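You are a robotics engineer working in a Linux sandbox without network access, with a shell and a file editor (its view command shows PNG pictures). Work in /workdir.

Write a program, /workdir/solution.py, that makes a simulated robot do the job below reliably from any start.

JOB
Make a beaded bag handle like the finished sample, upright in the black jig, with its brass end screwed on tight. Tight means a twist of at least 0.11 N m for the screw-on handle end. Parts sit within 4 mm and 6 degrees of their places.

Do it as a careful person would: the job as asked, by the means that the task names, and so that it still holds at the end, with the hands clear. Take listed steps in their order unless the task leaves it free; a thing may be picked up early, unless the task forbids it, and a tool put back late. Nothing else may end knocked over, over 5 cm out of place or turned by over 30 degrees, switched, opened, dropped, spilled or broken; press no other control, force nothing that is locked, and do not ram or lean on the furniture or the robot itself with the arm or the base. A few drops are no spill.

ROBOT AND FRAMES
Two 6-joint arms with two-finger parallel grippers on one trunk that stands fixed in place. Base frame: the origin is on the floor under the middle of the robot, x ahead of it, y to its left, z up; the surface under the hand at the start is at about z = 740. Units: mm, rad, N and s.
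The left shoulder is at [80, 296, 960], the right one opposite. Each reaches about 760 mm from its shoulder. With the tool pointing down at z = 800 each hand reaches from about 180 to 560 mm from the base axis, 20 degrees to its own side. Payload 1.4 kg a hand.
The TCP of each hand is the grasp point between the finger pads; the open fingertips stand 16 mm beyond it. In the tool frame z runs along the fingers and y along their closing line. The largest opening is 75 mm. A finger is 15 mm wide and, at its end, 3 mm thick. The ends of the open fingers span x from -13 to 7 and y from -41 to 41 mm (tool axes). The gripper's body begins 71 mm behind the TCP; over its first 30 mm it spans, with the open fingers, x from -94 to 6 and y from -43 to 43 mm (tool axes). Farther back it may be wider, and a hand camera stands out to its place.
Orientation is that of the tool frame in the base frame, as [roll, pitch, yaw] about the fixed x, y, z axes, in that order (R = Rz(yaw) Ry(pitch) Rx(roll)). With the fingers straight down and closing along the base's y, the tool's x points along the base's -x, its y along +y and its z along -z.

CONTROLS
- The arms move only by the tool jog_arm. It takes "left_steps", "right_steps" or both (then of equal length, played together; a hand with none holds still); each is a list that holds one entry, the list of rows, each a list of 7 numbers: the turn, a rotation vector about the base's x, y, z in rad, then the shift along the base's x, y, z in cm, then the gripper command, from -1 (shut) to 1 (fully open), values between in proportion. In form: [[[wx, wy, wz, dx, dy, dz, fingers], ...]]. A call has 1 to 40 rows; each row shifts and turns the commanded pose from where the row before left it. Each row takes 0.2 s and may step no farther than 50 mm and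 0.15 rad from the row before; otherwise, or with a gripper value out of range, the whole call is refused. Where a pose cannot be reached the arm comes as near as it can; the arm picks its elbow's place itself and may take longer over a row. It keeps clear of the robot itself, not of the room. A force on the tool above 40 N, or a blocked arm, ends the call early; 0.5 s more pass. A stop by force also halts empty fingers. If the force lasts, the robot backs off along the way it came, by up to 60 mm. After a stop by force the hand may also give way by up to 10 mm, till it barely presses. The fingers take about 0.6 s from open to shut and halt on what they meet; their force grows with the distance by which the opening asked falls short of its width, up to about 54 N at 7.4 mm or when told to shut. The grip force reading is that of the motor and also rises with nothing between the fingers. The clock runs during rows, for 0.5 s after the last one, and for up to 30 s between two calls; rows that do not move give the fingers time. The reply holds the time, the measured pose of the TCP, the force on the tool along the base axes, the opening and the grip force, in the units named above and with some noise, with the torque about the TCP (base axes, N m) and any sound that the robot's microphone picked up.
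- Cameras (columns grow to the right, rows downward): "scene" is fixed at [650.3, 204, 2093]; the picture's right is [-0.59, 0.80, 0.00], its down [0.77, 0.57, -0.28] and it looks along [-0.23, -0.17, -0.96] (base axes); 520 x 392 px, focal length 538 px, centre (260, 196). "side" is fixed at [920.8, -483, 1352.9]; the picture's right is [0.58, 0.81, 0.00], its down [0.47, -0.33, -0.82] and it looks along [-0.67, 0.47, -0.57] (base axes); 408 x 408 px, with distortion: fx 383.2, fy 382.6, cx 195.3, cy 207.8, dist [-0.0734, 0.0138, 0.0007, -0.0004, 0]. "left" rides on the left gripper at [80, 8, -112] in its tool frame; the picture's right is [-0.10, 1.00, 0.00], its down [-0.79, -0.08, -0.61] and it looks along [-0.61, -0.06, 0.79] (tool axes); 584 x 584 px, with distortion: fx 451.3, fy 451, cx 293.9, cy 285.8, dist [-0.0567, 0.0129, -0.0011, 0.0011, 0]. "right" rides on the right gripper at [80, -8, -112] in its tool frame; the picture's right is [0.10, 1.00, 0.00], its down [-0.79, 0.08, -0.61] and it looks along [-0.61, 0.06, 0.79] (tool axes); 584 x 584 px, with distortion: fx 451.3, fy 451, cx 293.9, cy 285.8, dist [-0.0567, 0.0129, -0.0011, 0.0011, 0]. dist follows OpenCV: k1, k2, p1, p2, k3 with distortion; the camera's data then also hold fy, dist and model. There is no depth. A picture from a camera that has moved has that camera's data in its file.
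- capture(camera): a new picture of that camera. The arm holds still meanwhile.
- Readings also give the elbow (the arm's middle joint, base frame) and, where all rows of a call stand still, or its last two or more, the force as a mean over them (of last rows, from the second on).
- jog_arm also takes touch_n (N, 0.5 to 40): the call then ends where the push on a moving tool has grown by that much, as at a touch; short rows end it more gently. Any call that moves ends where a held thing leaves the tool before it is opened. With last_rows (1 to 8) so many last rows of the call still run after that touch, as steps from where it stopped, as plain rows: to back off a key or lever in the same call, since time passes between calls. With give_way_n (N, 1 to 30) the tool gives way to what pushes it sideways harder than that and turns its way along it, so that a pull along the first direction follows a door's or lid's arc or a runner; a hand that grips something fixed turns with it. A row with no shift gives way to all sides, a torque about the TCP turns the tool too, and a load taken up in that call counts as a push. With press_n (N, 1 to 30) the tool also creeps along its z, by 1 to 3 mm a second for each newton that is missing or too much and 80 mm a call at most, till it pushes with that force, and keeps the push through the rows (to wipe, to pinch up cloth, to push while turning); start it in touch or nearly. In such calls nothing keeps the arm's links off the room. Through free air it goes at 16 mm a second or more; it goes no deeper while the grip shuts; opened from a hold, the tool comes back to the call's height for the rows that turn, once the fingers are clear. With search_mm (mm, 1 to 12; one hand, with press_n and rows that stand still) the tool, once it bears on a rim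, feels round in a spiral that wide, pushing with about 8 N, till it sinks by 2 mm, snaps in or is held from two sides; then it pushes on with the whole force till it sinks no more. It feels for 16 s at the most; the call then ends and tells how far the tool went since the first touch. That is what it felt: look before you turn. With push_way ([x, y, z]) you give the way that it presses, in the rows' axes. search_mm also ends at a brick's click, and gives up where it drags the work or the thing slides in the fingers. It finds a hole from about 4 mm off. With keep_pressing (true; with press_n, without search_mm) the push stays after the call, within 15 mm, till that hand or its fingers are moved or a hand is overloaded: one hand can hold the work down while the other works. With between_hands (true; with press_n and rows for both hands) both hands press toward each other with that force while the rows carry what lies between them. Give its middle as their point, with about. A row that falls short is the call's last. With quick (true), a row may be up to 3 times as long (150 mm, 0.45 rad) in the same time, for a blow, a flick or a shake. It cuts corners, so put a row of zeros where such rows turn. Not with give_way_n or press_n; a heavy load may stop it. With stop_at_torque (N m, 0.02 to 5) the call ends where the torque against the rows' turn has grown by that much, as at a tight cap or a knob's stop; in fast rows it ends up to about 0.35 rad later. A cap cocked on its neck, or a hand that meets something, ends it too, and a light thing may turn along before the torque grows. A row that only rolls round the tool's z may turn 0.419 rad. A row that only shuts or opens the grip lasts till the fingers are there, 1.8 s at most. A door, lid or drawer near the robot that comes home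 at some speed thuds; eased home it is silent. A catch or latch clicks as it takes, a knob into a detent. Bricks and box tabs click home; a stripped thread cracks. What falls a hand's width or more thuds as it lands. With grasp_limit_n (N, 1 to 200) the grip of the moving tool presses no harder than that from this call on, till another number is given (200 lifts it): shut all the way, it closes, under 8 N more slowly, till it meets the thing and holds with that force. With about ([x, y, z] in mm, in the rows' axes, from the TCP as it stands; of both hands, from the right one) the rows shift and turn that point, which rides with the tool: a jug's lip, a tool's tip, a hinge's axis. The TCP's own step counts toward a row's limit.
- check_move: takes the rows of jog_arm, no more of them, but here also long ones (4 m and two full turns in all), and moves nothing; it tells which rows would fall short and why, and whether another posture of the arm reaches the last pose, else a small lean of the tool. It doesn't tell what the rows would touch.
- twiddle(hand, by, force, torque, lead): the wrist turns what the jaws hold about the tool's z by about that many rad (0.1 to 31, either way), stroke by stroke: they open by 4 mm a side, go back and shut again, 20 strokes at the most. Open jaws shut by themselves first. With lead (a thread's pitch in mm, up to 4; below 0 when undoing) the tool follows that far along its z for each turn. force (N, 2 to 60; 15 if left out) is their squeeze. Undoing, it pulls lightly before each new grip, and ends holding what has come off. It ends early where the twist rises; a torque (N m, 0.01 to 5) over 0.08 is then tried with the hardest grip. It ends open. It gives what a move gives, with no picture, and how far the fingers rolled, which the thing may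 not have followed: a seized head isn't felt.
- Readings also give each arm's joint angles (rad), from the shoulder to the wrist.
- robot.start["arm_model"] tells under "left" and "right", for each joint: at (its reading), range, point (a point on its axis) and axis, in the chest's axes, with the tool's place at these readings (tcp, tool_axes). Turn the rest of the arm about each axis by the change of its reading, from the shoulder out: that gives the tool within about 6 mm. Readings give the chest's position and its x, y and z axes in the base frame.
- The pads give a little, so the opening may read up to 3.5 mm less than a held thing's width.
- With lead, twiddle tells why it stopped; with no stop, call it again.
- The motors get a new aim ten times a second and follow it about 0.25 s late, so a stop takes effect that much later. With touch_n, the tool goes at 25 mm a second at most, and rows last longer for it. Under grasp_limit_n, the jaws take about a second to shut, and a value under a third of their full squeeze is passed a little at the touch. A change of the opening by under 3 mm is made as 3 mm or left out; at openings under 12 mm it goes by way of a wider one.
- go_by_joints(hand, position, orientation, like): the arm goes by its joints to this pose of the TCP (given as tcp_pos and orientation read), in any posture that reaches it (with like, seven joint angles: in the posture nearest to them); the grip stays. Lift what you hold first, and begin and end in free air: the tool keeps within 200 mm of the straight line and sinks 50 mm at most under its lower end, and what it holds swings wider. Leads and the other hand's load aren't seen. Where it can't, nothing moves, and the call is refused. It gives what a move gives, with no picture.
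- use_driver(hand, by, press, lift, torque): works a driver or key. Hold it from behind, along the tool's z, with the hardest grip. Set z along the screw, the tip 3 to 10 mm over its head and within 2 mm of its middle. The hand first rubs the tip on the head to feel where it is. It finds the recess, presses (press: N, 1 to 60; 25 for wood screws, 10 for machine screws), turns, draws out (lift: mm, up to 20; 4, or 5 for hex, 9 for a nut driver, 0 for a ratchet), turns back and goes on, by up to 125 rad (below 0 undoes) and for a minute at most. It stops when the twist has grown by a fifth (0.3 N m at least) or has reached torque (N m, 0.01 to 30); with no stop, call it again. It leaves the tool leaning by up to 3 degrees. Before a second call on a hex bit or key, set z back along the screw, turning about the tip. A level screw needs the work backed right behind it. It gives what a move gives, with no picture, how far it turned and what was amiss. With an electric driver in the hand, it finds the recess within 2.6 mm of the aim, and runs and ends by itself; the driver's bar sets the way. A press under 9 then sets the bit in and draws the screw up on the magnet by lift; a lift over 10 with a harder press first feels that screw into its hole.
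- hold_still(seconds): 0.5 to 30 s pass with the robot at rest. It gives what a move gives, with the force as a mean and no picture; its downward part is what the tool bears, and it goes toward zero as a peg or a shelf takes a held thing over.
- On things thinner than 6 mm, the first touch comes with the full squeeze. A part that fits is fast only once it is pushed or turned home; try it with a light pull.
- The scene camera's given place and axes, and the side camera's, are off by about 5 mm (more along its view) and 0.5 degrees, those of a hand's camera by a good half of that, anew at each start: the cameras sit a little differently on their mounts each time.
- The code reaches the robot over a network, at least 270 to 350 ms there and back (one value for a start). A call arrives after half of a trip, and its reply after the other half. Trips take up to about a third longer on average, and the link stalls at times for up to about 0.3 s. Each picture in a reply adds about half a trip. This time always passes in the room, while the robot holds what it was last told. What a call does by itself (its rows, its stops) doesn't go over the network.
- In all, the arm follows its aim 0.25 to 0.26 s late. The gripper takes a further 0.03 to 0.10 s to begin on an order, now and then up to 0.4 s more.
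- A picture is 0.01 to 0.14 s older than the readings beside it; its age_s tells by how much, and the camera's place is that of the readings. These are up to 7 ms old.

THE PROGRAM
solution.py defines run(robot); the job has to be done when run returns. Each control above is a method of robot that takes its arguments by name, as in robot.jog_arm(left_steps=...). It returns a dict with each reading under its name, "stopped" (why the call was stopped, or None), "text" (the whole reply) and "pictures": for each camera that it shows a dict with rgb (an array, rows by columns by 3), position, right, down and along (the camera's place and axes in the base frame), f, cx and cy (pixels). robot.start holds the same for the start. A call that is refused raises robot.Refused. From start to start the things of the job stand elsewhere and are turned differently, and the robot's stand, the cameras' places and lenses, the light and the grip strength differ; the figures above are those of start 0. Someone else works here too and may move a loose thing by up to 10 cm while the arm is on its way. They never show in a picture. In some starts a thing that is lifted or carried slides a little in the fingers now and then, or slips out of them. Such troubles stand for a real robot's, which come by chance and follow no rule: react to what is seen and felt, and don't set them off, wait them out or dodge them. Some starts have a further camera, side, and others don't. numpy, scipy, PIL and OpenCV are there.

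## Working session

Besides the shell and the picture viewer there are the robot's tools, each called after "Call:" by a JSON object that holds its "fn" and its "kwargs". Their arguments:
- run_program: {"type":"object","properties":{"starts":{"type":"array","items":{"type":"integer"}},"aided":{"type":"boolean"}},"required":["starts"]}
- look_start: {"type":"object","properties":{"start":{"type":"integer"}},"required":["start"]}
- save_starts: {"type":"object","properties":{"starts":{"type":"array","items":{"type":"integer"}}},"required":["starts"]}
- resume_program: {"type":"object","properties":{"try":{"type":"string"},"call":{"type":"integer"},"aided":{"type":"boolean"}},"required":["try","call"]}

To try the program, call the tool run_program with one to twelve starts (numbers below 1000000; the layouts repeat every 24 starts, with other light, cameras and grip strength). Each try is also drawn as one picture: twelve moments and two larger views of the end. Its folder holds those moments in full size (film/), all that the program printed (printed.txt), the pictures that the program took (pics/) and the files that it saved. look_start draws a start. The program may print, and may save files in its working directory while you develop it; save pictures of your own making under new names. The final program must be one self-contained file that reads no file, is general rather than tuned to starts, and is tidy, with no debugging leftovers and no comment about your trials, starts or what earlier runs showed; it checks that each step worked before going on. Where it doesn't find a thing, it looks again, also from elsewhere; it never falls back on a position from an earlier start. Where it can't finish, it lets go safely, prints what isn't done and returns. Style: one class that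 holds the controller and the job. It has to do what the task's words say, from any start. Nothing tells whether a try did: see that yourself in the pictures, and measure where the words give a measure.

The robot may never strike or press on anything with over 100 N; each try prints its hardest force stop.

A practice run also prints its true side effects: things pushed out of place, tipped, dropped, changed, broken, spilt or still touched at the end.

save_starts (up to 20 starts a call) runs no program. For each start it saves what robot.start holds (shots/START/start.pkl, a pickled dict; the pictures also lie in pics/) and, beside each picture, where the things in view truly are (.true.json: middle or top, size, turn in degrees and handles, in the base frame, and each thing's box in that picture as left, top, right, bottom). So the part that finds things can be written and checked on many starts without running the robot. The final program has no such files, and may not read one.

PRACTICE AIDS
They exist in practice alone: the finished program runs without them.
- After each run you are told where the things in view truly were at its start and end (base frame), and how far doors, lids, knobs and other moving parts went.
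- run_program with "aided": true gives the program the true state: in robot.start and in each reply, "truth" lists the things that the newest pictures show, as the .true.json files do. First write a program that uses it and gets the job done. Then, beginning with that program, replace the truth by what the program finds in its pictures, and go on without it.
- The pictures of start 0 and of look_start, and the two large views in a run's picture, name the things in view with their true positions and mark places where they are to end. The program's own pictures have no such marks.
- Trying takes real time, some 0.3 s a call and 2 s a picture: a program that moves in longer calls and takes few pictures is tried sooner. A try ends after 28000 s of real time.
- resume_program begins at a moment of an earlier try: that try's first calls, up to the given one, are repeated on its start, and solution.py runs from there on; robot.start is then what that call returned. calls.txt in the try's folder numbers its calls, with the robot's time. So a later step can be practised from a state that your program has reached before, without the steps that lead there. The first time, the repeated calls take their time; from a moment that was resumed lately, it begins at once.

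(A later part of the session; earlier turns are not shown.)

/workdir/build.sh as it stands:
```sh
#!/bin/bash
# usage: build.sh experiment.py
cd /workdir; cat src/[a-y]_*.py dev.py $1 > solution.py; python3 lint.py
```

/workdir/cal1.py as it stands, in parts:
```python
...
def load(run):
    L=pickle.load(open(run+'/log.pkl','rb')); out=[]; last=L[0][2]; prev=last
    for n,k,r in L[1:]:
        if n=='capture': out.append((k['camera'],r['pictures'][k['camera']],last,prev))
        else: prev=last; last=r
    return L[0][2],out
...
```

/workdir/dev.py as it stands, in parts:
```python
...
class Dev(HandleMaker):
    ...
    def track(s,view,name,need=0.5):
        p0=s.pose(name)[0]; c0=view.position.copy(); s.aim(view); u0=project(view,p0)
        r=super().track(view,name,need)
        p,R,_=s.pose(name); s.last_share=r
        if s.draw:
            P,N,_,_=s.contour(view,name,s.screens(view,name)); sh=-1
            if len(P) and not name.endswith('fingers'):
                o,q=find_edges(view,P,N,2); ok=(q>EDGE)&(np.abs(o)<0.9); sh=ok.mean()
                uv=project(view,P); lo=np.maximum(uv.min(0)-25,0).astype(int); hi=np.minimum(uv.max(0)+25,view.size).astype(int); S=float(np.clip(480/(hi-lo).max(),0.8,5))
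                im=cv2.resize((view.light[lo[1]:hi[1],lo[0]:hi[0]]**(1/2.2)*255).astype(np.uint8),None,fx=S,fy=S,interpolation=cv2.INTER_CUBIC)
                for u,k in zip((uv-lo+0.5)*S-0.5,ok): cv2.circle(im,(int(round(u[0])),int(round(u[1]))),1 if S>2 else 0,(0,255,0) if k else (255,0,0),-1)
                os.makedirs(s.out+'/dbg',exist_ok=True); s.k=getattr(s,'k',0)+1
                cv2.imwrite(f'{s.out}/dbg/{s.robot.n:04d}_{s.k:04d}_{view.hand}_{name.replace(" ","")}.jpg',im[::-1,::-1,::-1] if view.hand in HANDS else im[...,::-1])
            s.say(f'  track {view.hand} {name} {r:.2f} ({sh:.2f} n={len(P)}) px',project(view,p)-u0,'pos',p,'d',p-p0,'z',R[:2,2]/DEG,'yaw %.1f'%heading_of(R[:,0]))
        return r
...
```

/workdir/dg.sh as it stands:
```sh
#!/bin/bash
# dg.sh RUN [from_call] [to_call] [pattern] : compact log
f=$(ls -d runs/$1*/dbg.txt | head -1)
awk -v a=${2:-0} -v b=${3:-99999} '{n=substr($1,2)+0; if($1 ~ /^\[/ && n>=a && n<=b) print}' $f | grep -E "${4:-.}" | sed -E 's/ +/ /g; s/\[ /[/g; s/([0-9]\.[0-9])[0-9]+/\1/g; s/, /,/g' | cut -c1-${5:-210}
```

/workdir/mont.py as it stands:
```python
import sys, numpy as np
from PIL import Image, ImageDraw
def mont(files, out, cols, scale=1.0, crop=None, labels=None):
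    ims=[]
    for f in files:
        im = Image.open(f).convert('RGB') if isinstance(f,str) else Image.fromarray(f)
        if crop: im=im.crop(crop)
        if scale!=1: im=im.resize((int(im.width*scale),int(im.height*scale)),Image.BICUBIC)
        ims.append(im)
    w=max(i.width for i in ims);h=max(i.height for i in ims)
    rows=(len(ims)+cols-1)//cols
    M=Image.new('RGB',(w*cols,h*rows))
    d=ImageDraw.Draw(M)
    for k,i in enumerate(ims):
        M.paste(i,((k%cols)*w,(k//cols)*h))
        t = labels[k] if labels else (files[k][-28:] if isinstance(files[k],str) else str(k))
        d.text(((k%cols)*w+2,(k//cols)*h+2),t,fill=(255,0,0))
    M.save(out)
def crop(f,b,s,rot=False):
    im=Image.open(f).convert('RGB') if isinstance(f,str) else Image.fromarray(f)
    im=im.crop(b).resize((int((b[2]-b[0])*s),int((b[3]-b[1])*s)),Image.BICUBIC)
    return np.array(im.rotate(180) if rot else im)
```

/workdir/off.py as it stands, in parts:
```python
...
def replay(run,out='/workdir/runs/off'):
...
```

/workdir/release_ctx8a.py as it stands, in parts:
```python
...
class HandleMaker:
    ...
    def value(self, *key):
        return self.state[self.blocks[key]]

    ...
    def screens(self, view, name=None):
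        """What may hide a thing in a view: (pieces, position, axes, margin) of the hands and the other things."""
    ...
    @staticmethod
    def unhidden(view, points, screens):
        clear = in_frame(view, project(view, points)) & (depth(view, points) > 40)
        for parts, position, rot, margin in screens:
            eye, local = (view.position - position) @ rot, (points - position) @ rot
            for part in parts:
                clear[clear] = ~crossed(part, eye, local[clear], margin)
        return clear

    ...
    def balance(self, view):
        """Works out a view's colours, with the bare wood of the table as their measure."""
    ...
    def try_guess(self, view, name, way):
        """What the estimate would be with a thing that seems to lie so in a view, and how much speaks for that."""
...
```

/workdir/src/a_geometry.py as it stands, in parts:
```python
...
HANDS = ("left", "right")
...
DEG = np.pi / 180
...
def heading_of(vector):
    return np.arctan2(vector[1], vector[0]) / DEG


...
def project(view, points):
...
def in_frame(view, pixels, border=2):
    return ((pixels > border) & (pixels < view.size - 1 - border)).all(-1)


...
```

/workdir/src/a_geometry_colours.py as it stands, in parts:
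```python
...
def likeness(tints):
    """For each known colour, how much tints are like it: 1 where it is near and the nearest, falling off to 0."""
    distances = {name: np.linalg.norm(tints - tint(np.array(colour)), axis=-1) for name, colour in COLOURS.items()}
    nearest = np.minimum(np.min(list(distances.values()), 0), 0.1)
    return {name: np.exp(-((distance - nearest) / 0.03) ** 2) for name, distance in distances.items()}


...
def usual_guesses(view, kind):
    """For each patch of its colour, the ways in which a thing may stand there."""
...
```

View /workdir/runs/039_start1030/film.png

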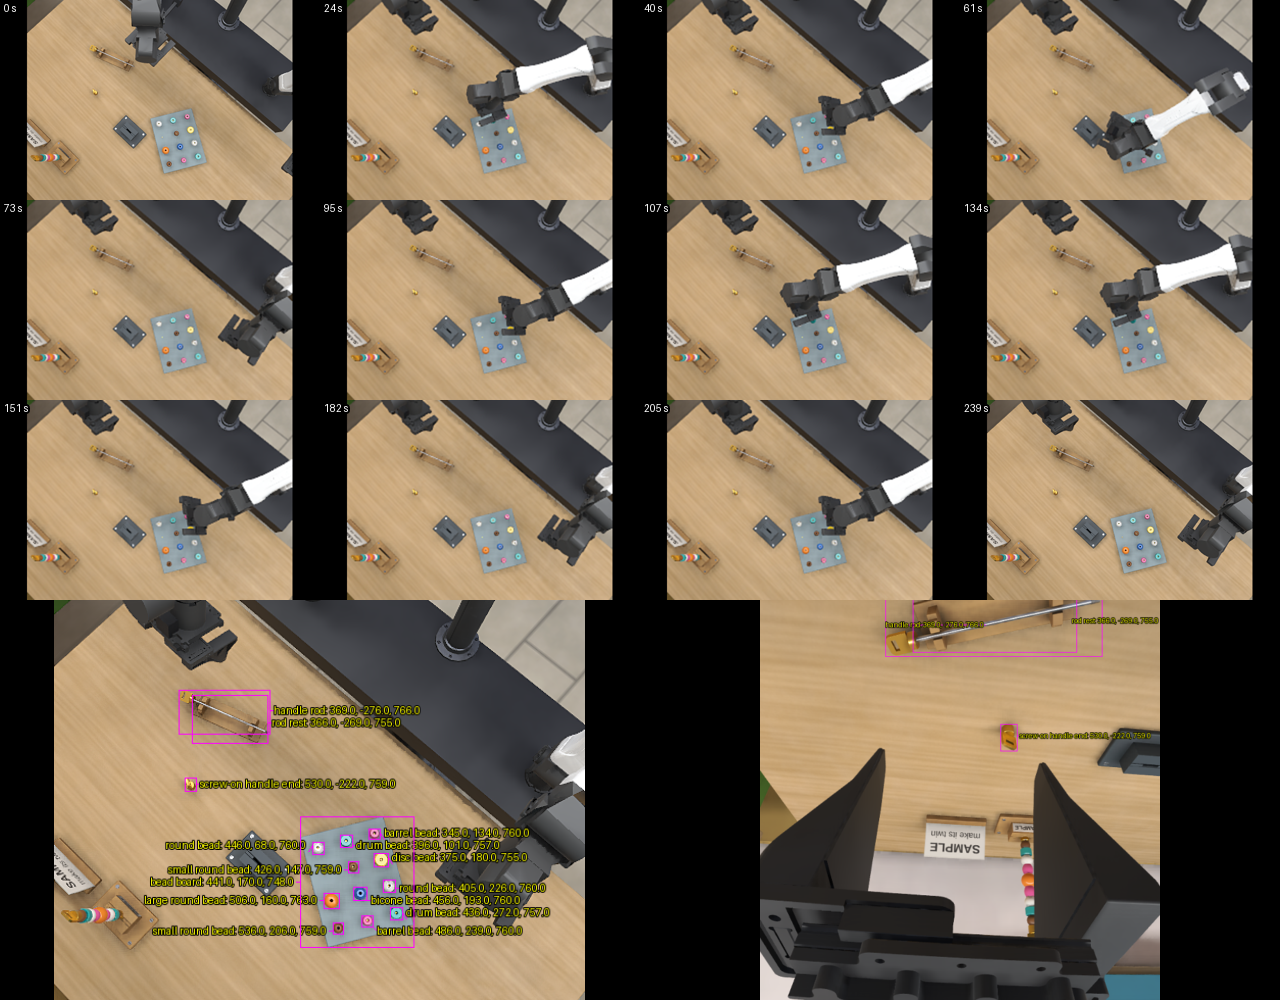

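```bash
cd /workdir && python3 - <<'EOF'
from mont import *
d='runs/039_start1030/pics/'
mont([d+f'{n}_left.png' for n in ('000','005','008','012','014','017','019')],'v/a.png',4,0.6)
EOF
cat off.py; cat runs/039_start1030/pics/005_left.json | head -60 | tr -d '\n ' 
```

```text
import pickle,types,time,glob
src=''.join(open(f).read() for f in sorted(glob.glob('/workdir/src/[a-y]_*.py')))
exec(src)
np.set_printoptions(precision=2,suppress=True,linewidth=170)
def fresh(i=0):
    st=pickle.load(open(f'/workdir/shots/{i}/start.pkl','rb'))
    return HandleMaker(types.SimpleNamespace(start=st))
exec(open('/workdir/dev.py').read())
import shutil
def replay(run,out='/workdir/runs/off'):
    L=load_log(run)
    shutil.rmtree(out,ignore_errors=True); os.makedirs(out)
    s=Dev(types.SimpleNamespace(start=L[0][2],n=0,last_truth=None)); s.out=out
    for h in HANDS: s.track_fingers(make_view(h,L[0][2]['pictures'][h]),h)
    def gen():
        for i,(n,k,r) in enumerate(L):
            s.robot.n=i
            if 'truth' in r: s.robot.last_truth=r['truth']
            if n=='capture' and k['camera'] in HANDS:
                v=make_view(k['camera'],r['pictures'][k['camera']]); s.aim(v); yield i,v
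            elif i and n!='capture': s.take_reading(r); yield i,None
    return s,gen()
{"position":[311.7,139.7,1042.1],"right":[0.6144,0.789,0.0053],"down":[0.5425,-0.4273,0.7234],"along":[0.573,-0.4415,-0.6905],"f":451.3,"cx":293.9,"cy":285.8,"fy":451.0,"dist":[-0.0567,0.0129,-0.0011,0.0011,0],"model":"radial","age_s":0.083}
```

View /workdir/v/a.png

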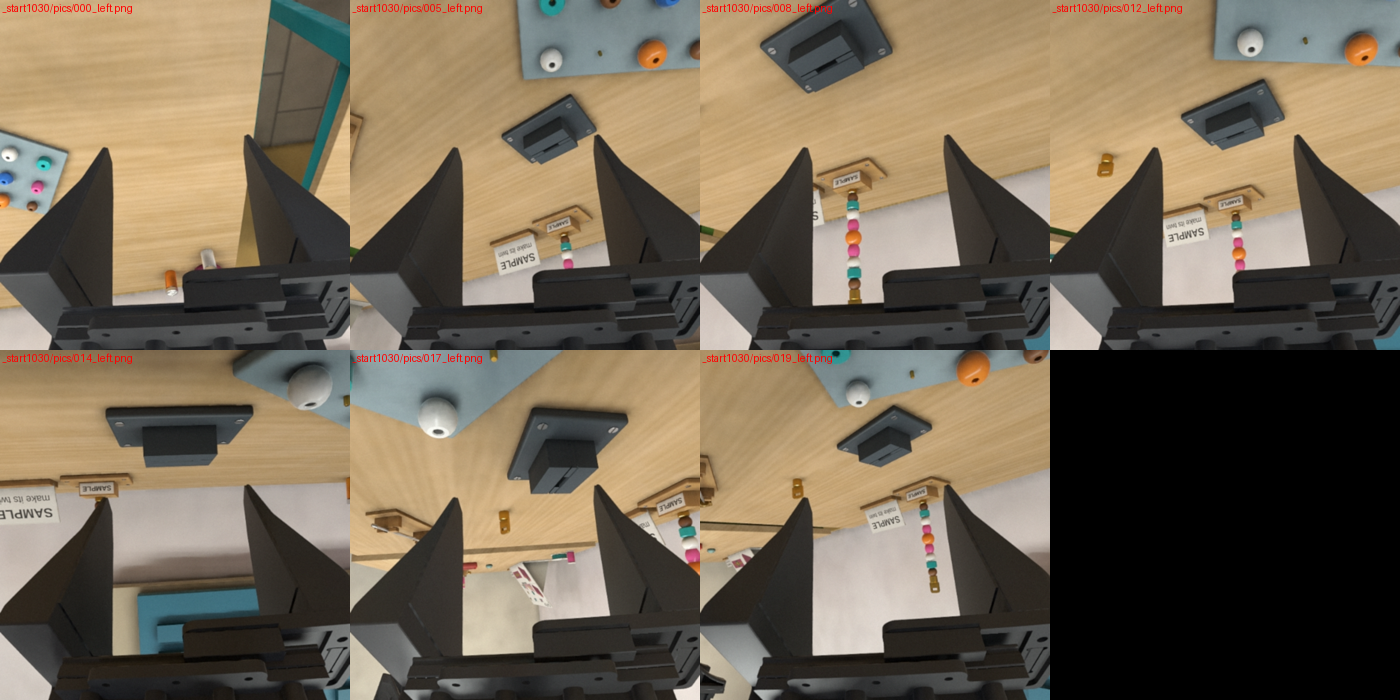

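```bash
cd /workdir && ./build.sh x13.py && python3 -c "import solution" && tail -3 solution.py
```

```text
lint done
    except Exception: d.say(traceback.format_exc()); print(traceback.format_exc().splitlines()[-1])
def experiment(s):
    s.make()
```

Call:
{"fn": "run_program", "kwargs": {"starts": [1030,1032,1028,1033,1034,1027], "aided": true}}

```text
start 1030: the program ran to its end; ended at 1293 s after 649 calls; force stops 0; side effects: none; picture: runs/040_start1030/film.png
truly, at the start (base frame, mm): handle rod middle [369.0, -276.0, 766.0], turned -162.0 degrees; small round bead middle [426.0, 147.0, 759.0], turned -123.0 degrees; drum bead middle [436.0, 272.0, 757.0], turned -123.0 degrees; round bead middle [446.0, 68.0, 760.0], turned -123.0 degrees; barrel bead middle [345.0, 134.0, 760.0], turned -123.0 degrees; large round bead middle [506.0, 160.0, 763.0], turned -123.0 degrees; barrel bead middle [486.0, 239.0, 760.0], turned -123.0 degrees; round bead middle [405.0, 226.0, 760.0], turned -123.0 degrees; drum bead middle [396.0, 101.0, 757.0], turned -123.0 degrees; small round bead middle [536.0, 206.0, 759.0], turned -123.0 degrees; screw-on handle end middle [530.0, -222.0, 759.0], turned -117.0 degrees; rod rest middle [366.0, -269.0, 755.0], turned -72.0 degrees; disc bead middle [375.0, 180.0, 755.0], turned -123.0 degrees; bead board middle [441.0, 170.0, 748.0], turned -123.0 degrees; bicone bead middle [456.0, 193.0, 760.0], turned -123.0 degrees
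truly, at the end (base frame, mm): handle rod middle [550.0, 0.0, 859.0], turned 88.0 degrees; small round bead middle [550.0, 0.0, 946.0], turned -148.0 degrees; drum bead middle [550.0, 0.0, 930.0], turned -157.0 degrees; round bead middle [551.0, 0.0, 827.0], turned -127.0 degrees; barrel bead middle [550.0, 0.0, 892.0], turned -128.0 degrees; large round bead middle [550.0, 0.0, 870.0], turned -139.0 degrees; barrel bead middle [550.0, -1.0, 847.0], turned -153.0 degrees; round bead middle [550.0, 0.0, 912.0], turned -148.0 degrees; drum bead middle [551.0, 0.0, 809.0], turned -128.0 degrees; small round bead middle [550.0, -1.0, 793.0], turned -148.0 degrees; screw-on handle end middle [550.0, 0.0, 975.0], turned -151.0 degrees; rod rest middle [364.0, -270.0, 755.0], turned -72.0 degrees; disc bead middle [375.0, 180.0, 755.0], turned -123.0 degrees; bicone bead middle [455.0, 193.0, 760.0], turned -123.0 degrees; bead board middle [440.0, 170.0, 748.0], turned -123.0 degrees
Done: brown, teal, white, pink, orange, pink, white, teal, brown, and the brass end tight with 0.22 N m.

start 1032: the program ran to its end; ended at 839 s after 410 calls; force stops 0; side effects: none; picture: runs/040_start1032/film.png
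truly, at the start (base frame, mm): handle rod middle [501.0, -250.0, 766.0], turned -158.0 degrees; small round bead middle [406.0, 242.0, 759.0], turned -75.0 degrees; drum bead middle [320.0, 334.0, 757.0], turned -75.0 degrees; round bead middle [478.0, 204.0, 760.0], turned -75.0 degrees; barrel bead middle [362.0, 174.0, 760.0], turned -75.0 degrees; large round bead middle [450.0, 311.0, 763.0], turned -75.0 degrees; barrel bead middle [378.0, 349.0, 760.0], turned -75.0 degrees; round bead middle [334.0, 281.0, 760.0], turned -75.0 degrees; drum bead middle [420.0, 189.0, 757.0], turned -75.0 degrees; small round bead middle [436.0, 364.0, 759.0], turned -75.0 degrees; screw-on handle end middle [587.0, -98.0, 759.0], turned -88.0 degrees; disc bead middle [348.0, 227.0, 755.0], turned -75.0 degrees; bicone bead middle [392.0, 296.0, 760.0], turned -75.0 degrees; bead board middle [399.0, 269.0, 748.0], turned -75.0 degrees; rod rest middle [497.0, -243.0, 755.0], turned -68.0 degrees
truly, at the end (base frame, mm): handle rod middle [550.0, 0.0, 859.0], turned 90.0 degrees; small round bead middle [406.0, 242.0, 759.0], turned -75.0 degrees; drum bead middle [320.0, 334.0, 757.0], turned -75.0 degrees; round bead middle [549.0, 0.0, 827.0], turned -101.0 degrees; barrel bead middle [550.0, 0.0, 847.0], turned -81.0 degrees; large round bead middle [550.0, 0.0, 869.0], turned -105.0 degrees; barrel bead middle [550.0, 0.0, 892.0], turned -117.0 degrees; round bead middle [550.0, 0.0, 912.0], turned -104.0 degrees; drum bead middle [551.0, 0.0, 809.0], turned -84.0 degrees; small round bead middle [550.0, 0.0, 793.0], turned -117.0 degrees; screw-on handle end middle [587.0, -98.0, 759.0], turned -88.0 degrees; bicone bead middle [392.0, 296.0, 760.0], turned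 -75.0 degrees; disc bead middle [348.0, 227.0, 755.0], turned -75.0 degrees; bead board middle [399.0, 269.0, 748.0], turned -75.0 degrees; rod rest middle [496.0, -244.0, 755.0], turned -68.0 degrees
Not done: threading the beads, screwing the end on tight, the last check (the left arm was stopped on its way: row 10 (row 10: the arm would meet the robot's body; short by 4.0 mm and 0.07 rad)).

start 1028: the program ran to its end; ended at 1245 s after 640 calls; force stops 0; side effects: none; picture: runs/040_start1028/film.png
truly, at the start (base frame, mm): handle rod middle [355.0, -181.0, 766.0], turned -174.0 degrees; small round bead middle [536.0, 226.0, 759.0], turned -92.0 degrees; drum bead middle [481.0, 339.0, 757.0], turned -92.0 degrees; round bead middle [594.0, 169.0, 760.0], turned -92.0 degrees; barrel bead middle [474.0, 174.0, 760.0], turned -92.0 degrees; large round bead middle [599.0, 279.0, 763.0], turned -92.0 degrees; barrel bead middle [541.0, 336.0, 760.0], turned -92.0 degrees; round bead middle [479.0, 284.0, 760.0], turned -92.0 degrees; drum bead middle [534.0, 172.0, 757.0], turned -92.0 degrees; small round bead middle [601.0, 334.0, 759.0], turned -92.0 degrees; screw-on handle end middle [484.0, -184.0, 759.0], turned -108.0 degrees; rod rest middle [354.0, -174.0, 755.0], turned -84.0 degrees; disc bead middle [477.0, 229.0, 755.0], turned -92.0 degrees
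truly, at the end (base frame, mm): handle rod middle [550.0, 0.0, 859.0], turned 88.0 degrees; small round bead middle [550.0, -1.0, 793.0], turned -110.0 degrees; drum bead middle [550.0, 0.0, 930.0], turned -134.0 degrees; round bead middle [550.0, 0.0, 827.0], turned -120.0 degrees; barrel bead middle [550.0, 0.0, 847.0], turned -103.0 degrees; large round bead middle [550.0, 0.0, 870.0], turned -126.0 degrees; barrel bead middle [550.0, 0.0, 892.0], turned -126.0 degrees; round bead middle [550.0, 0.0, 912.0], turned -127.0 degrees; drum bead middle [550.0, 0.0, 809.0], turned -99.0 degrees; small round bead middle [550.0, 0.0, 946.0], turned -127.0 degrees; screw-on handle end middle [550.0, 0.0, 975.0], turned -103.0 degrees; rod rest middle [355.0, -174.0, 755.0], turned -85.0 degrees; disc bead middle [476.0, 229.0, 755.0], turned -92.0 degrees; bicone bead middle [538.0, 281.0, 760.0], turned -92.0 degrees; bead board middle [537.0, 254.0, 748.0], turned -92.0 degrees
Done: brown, teal, white, pink, orange, pink, white, teal, brown, and the brass end tight with 0.22 N m.

start 1033: the program ran to its end; ended at 1238 s after 664 calls; force stops 0; side effects: none; picture: runs/040_start1033/film.png
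truly, at the start (base frame, mm): handle rod middle [524.0, -187.0, 766.0], turned 163.0 degrees; small round bead middle [422.0, 230.0, 759.0], turned -99.0 degrees; drum bead middle [379.0, 348.0, 757.0], turned -99.0 degrees; round bead middle [473.0, 167.0, 760.0], turned -99.0 degrees; barrel bead middle [355.0, 185.0, 760.0], turned -99.0 degrees; large round bead middle [490.0, 275.0, 763.0], turned -99.0 degrees; barrel bead middle [439.0, 339.0, 760.0], turned -99.0 degrees; round bead middle [371.0, 293.0, 760.0], turned -99.0 degrees; drum bead middle [414.0, 176.0, 757.0], turned -99.0 degrees; small round bead middle [498.0, 330.0, 759.0], turned -99.0 degrees; screw-on handle end middle [623.0, -90.0, 759.0], turned -123.0 degrees; disc bead middle [363.0, 239.0, 755.0], turned -99.0 degrees; bicone bead middle [430.0, 284.0, 760.0], turned -99.0 degrees; bead board middle [426.0, 257.0, 748.0], turned -99.0 degrees; rod rest middle [525.0, -180.0, 755.0], turned -107.0 degrees
truly, at the end (base frame, mm): handle rod middle [550.0, 0.0, 859.0], turned 88.0 degrees; small round bead middle [549.0, 0.0, 946.0], turned -129.0 degrees; drum bead middle [549.0, 0.0, 930.0], turned -148.0 degrees; round bead middle [550.0, -1.0, 827.0], turned -122.0 degrees; barrel bead middle [549.0, 0.0, 892.0], turned -113.0 degrees; large round bead middle [549.0, 0.0, 870.0], turned -136.0 degrees; barrel bead middle [549.0, 0.0, 847.0], turned -154.0 degrees; round bead middle [549.0, 0.0, 912.0], turned -139.0 degrees; drum bead middle [550.0, -1.0, 809.0], turned -107.0 degrees; small round bead middle [549.0, 0.0, 793.0], turned -147.0 degrees; screw-on handle end middle [550.0, 0.0, 975.0], turned 115.0 degrees; disc bead middle [363.0, 239.0, 755.0], turned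 -99.0 degrees; bicone bead middle [430.0, 284.0, 760.0], turned -99.0 degrees; bead board middle [426.0, 257.0, 748.0], turned -99.0 degrees; rod rest middle [526.0, -180.0, 755.0], turned -108.0 degrees
Done: brown, teal, white, pink, orange, pink, white, teal, brown, and the brass end tight with 0.23 N m.

start 1034: the program ran to its end; ended at 1248 s after 669 calls; force stops 0; side effects: none; picture: runs/040_start1034/film.png
truly, at the start (base frame, mm): handle rod middle [504.0, -323.0, 766.0], turned 172.0 degrees; small round bead middle [539.0, 170.0, 759.0], turned -82.0 degrees; drum bead middle [464.0, 270.0, 757.0], turned -82.0 degrees; round bead middle [606.0, 124.0, 760.0], turned -82.0 degrees; barrel bead middle [487.0, 107.0, 760.0], turned -82.0 degrees; large round bead middle [590.0, 233.0, 763.0], turned -82.0 degrees; barrel bead middle [523.0, 279.0, 760.0], turned -82.0 degrees; round bead middle [472.0, 216.0, 760.0], turned -82.0 degrees; drum bead middle [547.0, 115.0, 757.0], turned -82.0 degrees; small round bead middle [583.0, 287.0, 759.0], turned -82.0 degrees; screw-on handle end middle [534.0, -148.0, 759.0], turned -90.0 degrees; rod rest middle [504.0, -316.0, 755.0], turned -98.0 degrees; disc bead middle [479.0, 161.0, 755.0], turned -82.0 degrees; bicone bead middle [531.0, 224.0, 760.0], turned -82.0 degrees; bead board middle [535.0, 197.0, 748.0], turned -82.0 degrees
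truly, at the end (base frame, mm): handle rod middle [550.0, 0.0, 859.0], turned 88.0 degrees; small round bead middle [549.0, 0.0, 793.0], turned -105.0 degrees; drum bead middle [550.0, 0.0, 930.0], turned -116.0 degrees; round bead middle [550.0, 0.0, 912.0], turned -98.0 degrees; barrel bead middle [550.0, 0.0, 847.0], turned -101.0 degrees; large round bead middle [550.0, 0.0, 870.0], turned -105.0 degrees; barrel bead middle [550.0, 0.0, 892.0], turned -116.0 degrees; round bead middle [550.0, 0.0, 827.0], turned -95.0 degrees; drum bead middle [549.0, 0.0, 809.0], turned -106.0 degrees; small round bead middle [550.0, 0.0, 946.0], turned -117.0 degrees; screw-on handle end middle [550.0, 0.0, 975.0], turned -153.0 degrees; rod rest middle [504.0, -316.0, 755.0], turned -98.0 degrees; disc bead middle [479.0, 161.0, 755.0], turned -82.0 degrees; bicone bead middle [531.0, 224.0, 760.0], turned -82.0 degrees; bead board middle [535.0, 197.0, 748.0], turned -82.0 degrees
Done: brown, teal, white, pink, orange, pink, white, teal, brown, and the brass end tight with 0.26 N m.

start 1027: the program ran to its end; ended at 1217 s after 630 calls; force stops 0; side effects: none; picture: runs/040_start1027/film.png
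truly, at the start (base frame, mm): handle rod middle [412.0, -289.0, 766.0], turned -140.0 degrees; small round bead middle [422.0, 213.0, 759.0], turned -115.0 degrees; drum bead middle [415.0, 338.0, 757.0], turned -115.0 degrees; round bead middle [452.0, 137.0, 760.0], turned -115.0 degrees; barrel bead middle [344.0, 189.0, 760.0], turned -115.0 degrees; large round bead middle [499.0, 237.0, 763.0], turned -115.0 degrees; barrel bead middle [469.0, 312.0, 760.0], turned -115.0 degrees; round bead middle [391.0, 288.0, 760.0], turned -115.0 degrees; drum bead middle [398.0, 163.0, 757.0], turned -115.0 degrees; small round bead middle [523.0, 286.0, 759.0], turned -115.0 degrees; screw-on handle end middle [662.0, -126.0, 759.0], turned -122.0 degrees; rod rest middle [407.0, -284.0, 755.0], turned -50.0 degrees; disc bead middle [367.0, 239.0, 755.0], turned -115.0 degrees; bead board middle [433.0, 238.0, 748.0], turned -115.0 degrees; bicone bead middle [445.0, 262.0, 760.0], turned -115.0 degrees
truly, at the end (base frame, mm): handle rod middle [550.0, 0.0, 859.0], turned 88.0 degrees; small round bead middle [550.0, 0.0, 793.0], turned -146.0 degrees; drum bead middle [550.0, 0.0, 809.0], turned -135.0 degrees; round bead middle [549.0, 0.0, 827.0], turned -127.0 degrees; barrel bead middle [550.0, 0.0, 892.0], turned -131.0 degrees; large round bead middle [550.0, 0.0, 870.0], turned -142.0 degrees; barrel bead middle [550.0, 0.0, 847.0], turned -148.0 degrees; round bead middle [550.0, 0.0, 912.0], turned -149.0 degrees; drum bead middle [550.0, 0.0, 930.0], turned -128.0 degrees; small round bead middle [550.0, 0.0, 946.0], turned -143.0 degrees; screw-on handle end middle [550.0, 0.0, 975.0], turned 162.0 degrees; disc bead middle [367.0, 238.0, 755.0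], turned -115.0 degrees; rod rest middle [407.0, -284.0, 755.0], turned -50.0 degrees; bicone bead middle [445.0, 262.0, 760.0], turned -115.0 degrees; bead board middle [433.0, 238.0, 748.0], turned -115.0 degrees
Done: brown, teal, white, pink, orange, pink, white, teal, brown, and the brass end tight with 0.24 N m.
```

```bash
cd /workdir; grep -H "SETBACK" runs/040_*/dbg.txt | cut -c1-200; echo; ./dg.sh 040_start1030 0 24 "track|ADOPT|SCAN" 170 | grep -v "bead" | head -50
```

```text
runs/040_start1032/dbg.txt:[331] SETBACK the left arm was stopped on its way: row 10 (row 10: the arm would meet the robot's body; short by 3.0 mm and 0.07 rad)
runs/040_start1032/dbg.txt:[342] SETBACK the left arm was stopped on its way: row 10 (row 10: the arm would meet the robot's body; short by 4.0 mm and 0.07 rad)
runs/040_start1032/dbg.txt:[353] SETBACK the left arm was stopped on its way: row 10 (row 10: the arm would meet the robot's body; short by 3.0 mm and 0.07 rad)
runs/040_start1032/dbg.txt:[363] SETBACK the left arm was stopped on its way: row 10 (row 10: the arm would meet the robot's body; short by 4.0 mm and 0.07 rad)
runs/040_start1032/dbg.txt:[374] SETBACK the left arm was stopped on its way: row 10 (row 10: the arm would meet the robot's body; short by 4.0 mm and 0.07 rad)
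runs/040_start1032/dbg.txt:[385] SETBACK the left arm was stopped on its way: row 10 (row 10: the arm would meet the robot's body; short by 4.0 mm and 0.07 rad)
runs/040_start1032/dbg.txt:[396] SETBACK the left arm was stopped on its way: row 10 (row 10: the arm would meet the robot's body; short by 5.0 mm and 0.07 rad)
runs/040_start1034/dbg.txt:[65] SETBACK the rod went past its place

[0] track left left fingers 0.6 (-1.0 n=485) px [-2.5 7.2] pos [251.2 474.5 1030.4] d [0. -0. 0.] z [-0.2 -0.2] yaw -179.9
[1] track right right fingers 0.7 (-1.0 n=488) px [-1.4 0.8] pos [254.7 -95.8 1018.7] d [0. -0. -0.] z [-0.3 -0.7] yaw 180.0
[2] SCAN [530. 0. 740.] 400
[4] SCAN [690. 0. 740.] 400
[8] ADOPT jig 0.9 [577.6 -1.4 740. ] tilt 0 head -5
[8] ADOPT end 0.9 [547.4 -222.4 740.1] tilt 0 head -88
[11] track left jig 0.0 (0.0 n=228) px [0. 0.] pos [576.4 -2.7 740. ] d [0. 0. 0.] z [0. -0.] yaw -2.3
[13] track left jig 0.8 (0.8 n=323) px [4.3 -11.9 ] pos [579.7 -0.6 739.9] d [3.3 2.1 -0. ] z [-0. -0.0] yaw -0.0
[15] track left jig 0.9 (0.9 n=280) px [-2.7 -3.2] pos [579.6 -1.1 739.9] d [-0.0 -0.5 0. ] z [0. -0.] yaw -0.2
[17] track left jig 0.9 (0.9 n=185) px [-2.0 -5.7] pos [581.2 -2.3 739.9] d [1.5 -1.2 -0. ] z [-0. 0.] yaw -0.2
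[20] track right jig 0.9 (0.9 n=250) px [27.9 -11.2] pos [563.7 -4.7 739.9] d [-17.5 -2.3 -0. ] z [-0. 0.] yaw -0.7
[22] track right jig 0.8 (0.9 n=312) px [-0.4 2.7] pos [562.9 -4.4 739.9] d [-0.8 0.3 0. ] z [-0. -0.] yaw -0.6
[24] track right jig 0.9 (0.9 n=283) px [1.0 -2.3] pos [563.1 -4.3 739.9] d [0.2 0.1 0. ] z [0. -0.] yaw -0.6
```

```bash
cd /workdir && cat > r1.py <<'EOF'
from off import *
import sys
s,gen=replay(sys.argv[1])
s.draw=True
print('mount',s.value('left','mount')[:3],s.value('left','mount')[3:]/DEG)
for i,v in gen:
    if v is None: continue
    s.balance(v)
    G=usual_guesses(v,'jig')
    print(i,'blobs',[g[0].patch for g in G])
    for ways in G:
        print('  unhidden',s.unhidden(v,ways[0].patch[None],s.screens(v)))
        for w in ways:
            o=s.try_guess(v,'jig',w); st=o.state
            print('   score %.2f'%o.score,'last share %.2f'%s.last_share,'pos',w.position+st[s.blocks['jig','pose']][:3],'yaw %.1f'%(heading_of(w.rot[:,0])+st[s.blocks['jig','pose']][5]/DEG),'offs',st[s.blocks['left','offset']]/DEG)
    if i>=17: break
EOF
python3 r1.py 040_start1030; python3 - <<'EOF'
import pickle
exec(open('/workdir/off.py').read())
d=pickle.load(open('/workdir/runs/040_start1030/ck_beads.pkl','rb'))
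for h in HANDS:
    for b in ('mount','offset','sag','base','tool'):
        v=d['state'][d['blocks'][h,b]]; print(h,b, v/DEG if b in('offset','sag') else np.r_[v[:3],v[3:]/DEG])
print(d['things']['jig'].position+d['state'][d['blocks']['jig','pose']][:3])
EOF
```

```text
mount [2.21 0.94 0.38] [-0.17  0.04  0.18]
4 blobs [array([506.,  45., 758.])]
  unhidden [ True]
   score 0.00 last share 0.00 pos [506.  45. 740.] yaw 0.0 offs [ 0.   0.8 -0.5  1.   0.   0. ]
   score 0.00 last share 0.00 pos [506.  45. 740.] yaw 45.0 offs [ 0.   0.8 -0.5  1.   0.   0. ]
   score 0.00 last share 0.00 pos [506.  45. 740.] yaw -45.0 offs [ 0.   0.8 -0.5  1.   0.   0. ]
   score 0.00 last share 0.00 pos [506.  45. 740.] yaw 90.0 offs [ 0.   0.8 -0.5  1.   0.   0. ]
6 blobs [array([ 671., -208.,  758.]), array([484.,  45., 758.]), array([759.,  89., 758.])]
  unhidden [False]
   score 0.00 last share 0.00 pos [ 671. -208.  740.] yaw 0.0 offs [ 0.   0.8 -0.5  1.   0.   0. ]
   score 0.00 last share 0.00 pos [ 671. -208.  740.] yaw 45.0 offs [ 0.   0.8 -0.5  1.   0.   0. ]
   score 0.00 last share 0.00 pos [ 671. -208.  740.] yaw -45.0 offs [ 0.   0.8 -0.5  1.   0.   0. ]
   score 0.00 last share 0.00 pos [ 671. -208.  740.] yaw 90.0 offs [ 0.   0.8 -0.5  1.   0.   0. ]
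  unhidden [ True]
   score 0.00 last share 0.00 pos [484.  45. 740.] yaw 0.0 offs [ 0.   0.8 -0.5  1.   0.   0. ]
   score 0.00 last share 0.00 pos [484.  45. 740.] yaw 45.0 offs [ 0.   0.8 -0.5  1.   0.   0. ]
   score 0.00 last share 0.00 pos [484.  45. 740.] yaw -45.0 offs [ 0.   0.8 -0.5  1.   0.   0. ]
   score 0.00 last share 0.00 pos [484.  45. 740.] yaw 90.0 offs [ 0.   0.8 -0.5  1.   0.   0. ]
  unhidden [False]
   score 0.00 last share 0.00 pos [759.  89. 740.] yaw 0.0 offs [ 0.   0.8 -0.5  1.   0.   0. ]
   score 0.00 last share 0.00 pos [759.  89. 740.] yaw 45.0 offs [ 0.   0.8 -0.5  1.   0.   0. ]
   score 0.00 last share 0.00 pos [759.  89. 740.] yaw -45.0 offs [ 0.   0.8 -0.5  1.   0.   0. ]
   score 0.00 last share 0.00 pos [759.  89. 740.] yaw 90.0 offs [ 0.   0.8 -0.5  1.   0.   0. ]
8 blobs [array([517.,  34., 758.])]
  unhidden [ True]
   score 0.00 last share 0.00 pos [517.  34. 740.] yaw 0.0 offs [ 0.   0.8 -0.5  1.   0.   0. ]
   score 0.56 last share 0.56 pos [567.31   3.09 740.  ] yaw 1.3 offs [-0.16  0.11 -1.01 -2.37  0.95  0.86]
   score 0.00 last share 0.00 pos [517.  34. 740.] yaw -45.0 offs [ 0.   0.8 -0.5  1.   0.   0. ]
   score 0.00 last share 0.00 pos [517.  34. 740.] yaw 90.0 offs [ 0.   0.8 -0.5  1.   0.   0. ]
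11 blobs [array([550.,  12., 758.]), array([759.,  78., 758.])]
  unhidden [ True]
   score 0.99 last share 0.99 pos [582.93  -4.87 740.  ] yaw -1.0 offs [-0.    1.69 -0.07 -3.46  1.01 -0.16]
   score 0.00 last share 0.00 pos [550.  12. 740.] yaw 45.0 offs [ 0.   0.8 -0.5  1.   0.   0. ]
   score 0.00 last share 0.00 pos [550.  12. 740.] yaw -45.0 offs [ 0.   0.8 -0.5  1.   0.   0. ]
   score 0.00 last share 0.00 pos [550.  12. 740.] yaw 90.0 offs [ 0.   0.8 -0.5  1.   0.   0. ]
  unhidden [False]
   score 0.00 last share 0.00 pos [759.  78. 740.] yaw 0.0 offs [ 0.   0.8 -0.5  1.   0.   0. ]
   score 0.00 last share 0.00 pos [759.  78. 740.] yaw 45.0 offs [ 0.   0.8 -0.5  1.   0.   0. ]
   score 0.00 last share 0.00 pos [759.  78. 740.] yaw -45.0 offs [ 0.   0.8 -0.5  1.   0.   0. ]
   score 0.00 last share 0.00 pos [759.  78. 740.] yaw 90.0 offs [ 0.   0.8 -0.5  1.   0.   0. ]
13 blobs [array([506.,  23., 758.])]
  unhidden [ True]
   score 0.00 last share 0.00 pos [506.  23. 740.] yaw 0.0 offs [ 0.   0.8 -0.5  1.   0.   0. ]
   score 0.00 last share 0.00 pos [506.  23. 740.] yaw 45.0 offs [ 0.   0.8 -0.5  1.   0.   0. ]
   score 0.00 last share 0.00 pos [506.  23. 740.] yaw -45.0 offs [ 0.   0.8 -0.5  1.   0.   0. ]
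   score 0.00 last share 0.00 pos [506.  23. 740.] yaw 90.0 offs [ 0.   0.8 -0.5  1.   0.   0. ]
15 blobs [array([ 759., -219.,  758.]), array([539.,  34., 758.])]
  unhidden [False]
   score 0.00 last share 0.00 pos [ 759. -219.  740.] yaw 0.0 offs [ 0.   0.8 -0.5  1.   0.   0. ]
   score 0.00 last share 0.00 pos [ 759. -219.  740.] yaw 45.0 offs [ 0.   0.8 -0.5  1.   0.   0. ]
   score 0.00 last share 0.00 pos [ 759. -219.  740.] yaw -45.0 offs [ 0.   0.8 -0.5  1.   0.   0. ]
   score 0.00 last share 0.00 pos [ 759. -219.  740.] yaw 90.0 offs [ 0.   0.8 -0.5  1.   0.   0. ]
  unhidden [ True]
   score 0.66 last share 0.66 pos [570.91   6.01 740.  ] yaw -3.0 offs [-0.03  0.37 -0.89 -2.85  1.02 -2.62]
   score 0.00 last share 0.00 pos [539.  34. 740.] yaw 45.0 offs [ 0.   0.8 -0.5  1.   0.   0. ]
   score 0.00 last share 0.00 pos [539.  34. 740.] yaw -45.0 offs [ 0.   0.8 -0.5  1.   0.   0. ]
   score 0.00 last share 0.00 pos [539.  34. 740.] yaw 90.0 offs [ 0.   0.8 -0.5  1.   0.   0. ]
17 blobs [array([495.,  56., 758.])]
  unhidden [ True]
   score 0.00 last share 0.00 pos [495.  56. 740.] yaw 0.0 offs [ 0.   0.8 -0.5  1.   0.   0. ]
   score 0.00 last share 0.00 pos [495.  56. 740.] yaw 45.0 offs [ 0.   0.8 -0.5  1.   0.   0. ]
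   score 0.00 last share 0.00 pos [495.  56. 740.] yaw -45.0 offs [ 0.   0.8 -0.5  1.   0.   0. ]
   score 0.00 last share 0.00 pos [495.  56. 740.] yaw 90.0 offs [ 0.   0.8 -0.5  1.   0.   0. ]
left mount [ 2.33  1.2   0.62 -0.12 -0.02  0.27]
left offset [ 0.18  0.67 -0.51 -5.83  1.43  1.02]
left sag [ 0.    0.38 -0.18  2.6   2.77 -0.  ]
left base [-13.18  -1.81  10.13   0.27  -1.01   0.  ]
left tool [-0.25  0.14 -0.18]
right mount [ 1.08  0.37 -2.05  0.18  0.26 -0.19]
right offset [-1.07  0.32 -0.19  2.46 -0.89 -0.13]
right sag [ 0.    0.34  0.01  2.13  2.68 -0.  ]
right base [21.32  0.34  3.66 -0.31 -0.94 -0.  ]
right tool [ 0.77  0.22 -0.67]
[561.98  -3.53 740.04]
```

```bash
cd /workdir && cat > r2.py <<'EOF'
from off import *
from mont import mont
import sys
s,gen=replay(sys.argv[1]); ims=[]
PAL={'brown':(120,70,40),'teal':(0,200,200),'white':(255,255,255),'pink':(255,80,200),'orange':(255,140,0),'yellow':(255,255,0),'blue':(0,0,255),'brass':(160,140,0),'black':(0,0,0),'wood':(220,190,140),'shadow':(140,110,80),'board':(120,160,220)}
for i,v in gen:
    if v is None: continue
    s.balance(v); L=likeness(v.tints); names=list(L); A=np.stack([L[n] for n in names],-1)
    lab=np.array([PAL[n] for n in names],np.uint8)[A.argmax(-1)]; lab[A.max(-1)<0.5]=(255,0,0)
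    rel=(v.light/s.table_light[v.hand]+1e-3)**(1/2.2)
    for nm,p in (('jig',[555,-45,750]),('jigtop',[575,-15,776]),('board',[480,130,750])):
        u=project(v,np.array(p,float)).astype(int)
        if in_frame(v,u): print(i,nm,rel[u[1]-2:u[1]+3,u[0]-2:u[0]+3].mean((0,1)))
    ims+=[(v.light**(1/2.2)*255).astype(np.uint8),lab]
    if len(ims)>=8: break
mont(ims,'v/a.png',4,0.6)
EOF
python3 r2.py 040_start1030
```

```text
4 jig [1.08 1.1  1.12]
4 jigtop [1.08 1.09 1.12]
4 board [0.78 0.84 0.95]
6 jig [1.05 1.05 1.06]
6 jigtop [1.08 1.09 1.13]
8 jig [0.97 0.99 1.02]
8 jigtop [1. 1. 1.]
11 jig [0.35 0.45 0.65]
11 jigtop [0.42 0.55 0.82]
11 board [0.67 0.9  1.3 ]
```

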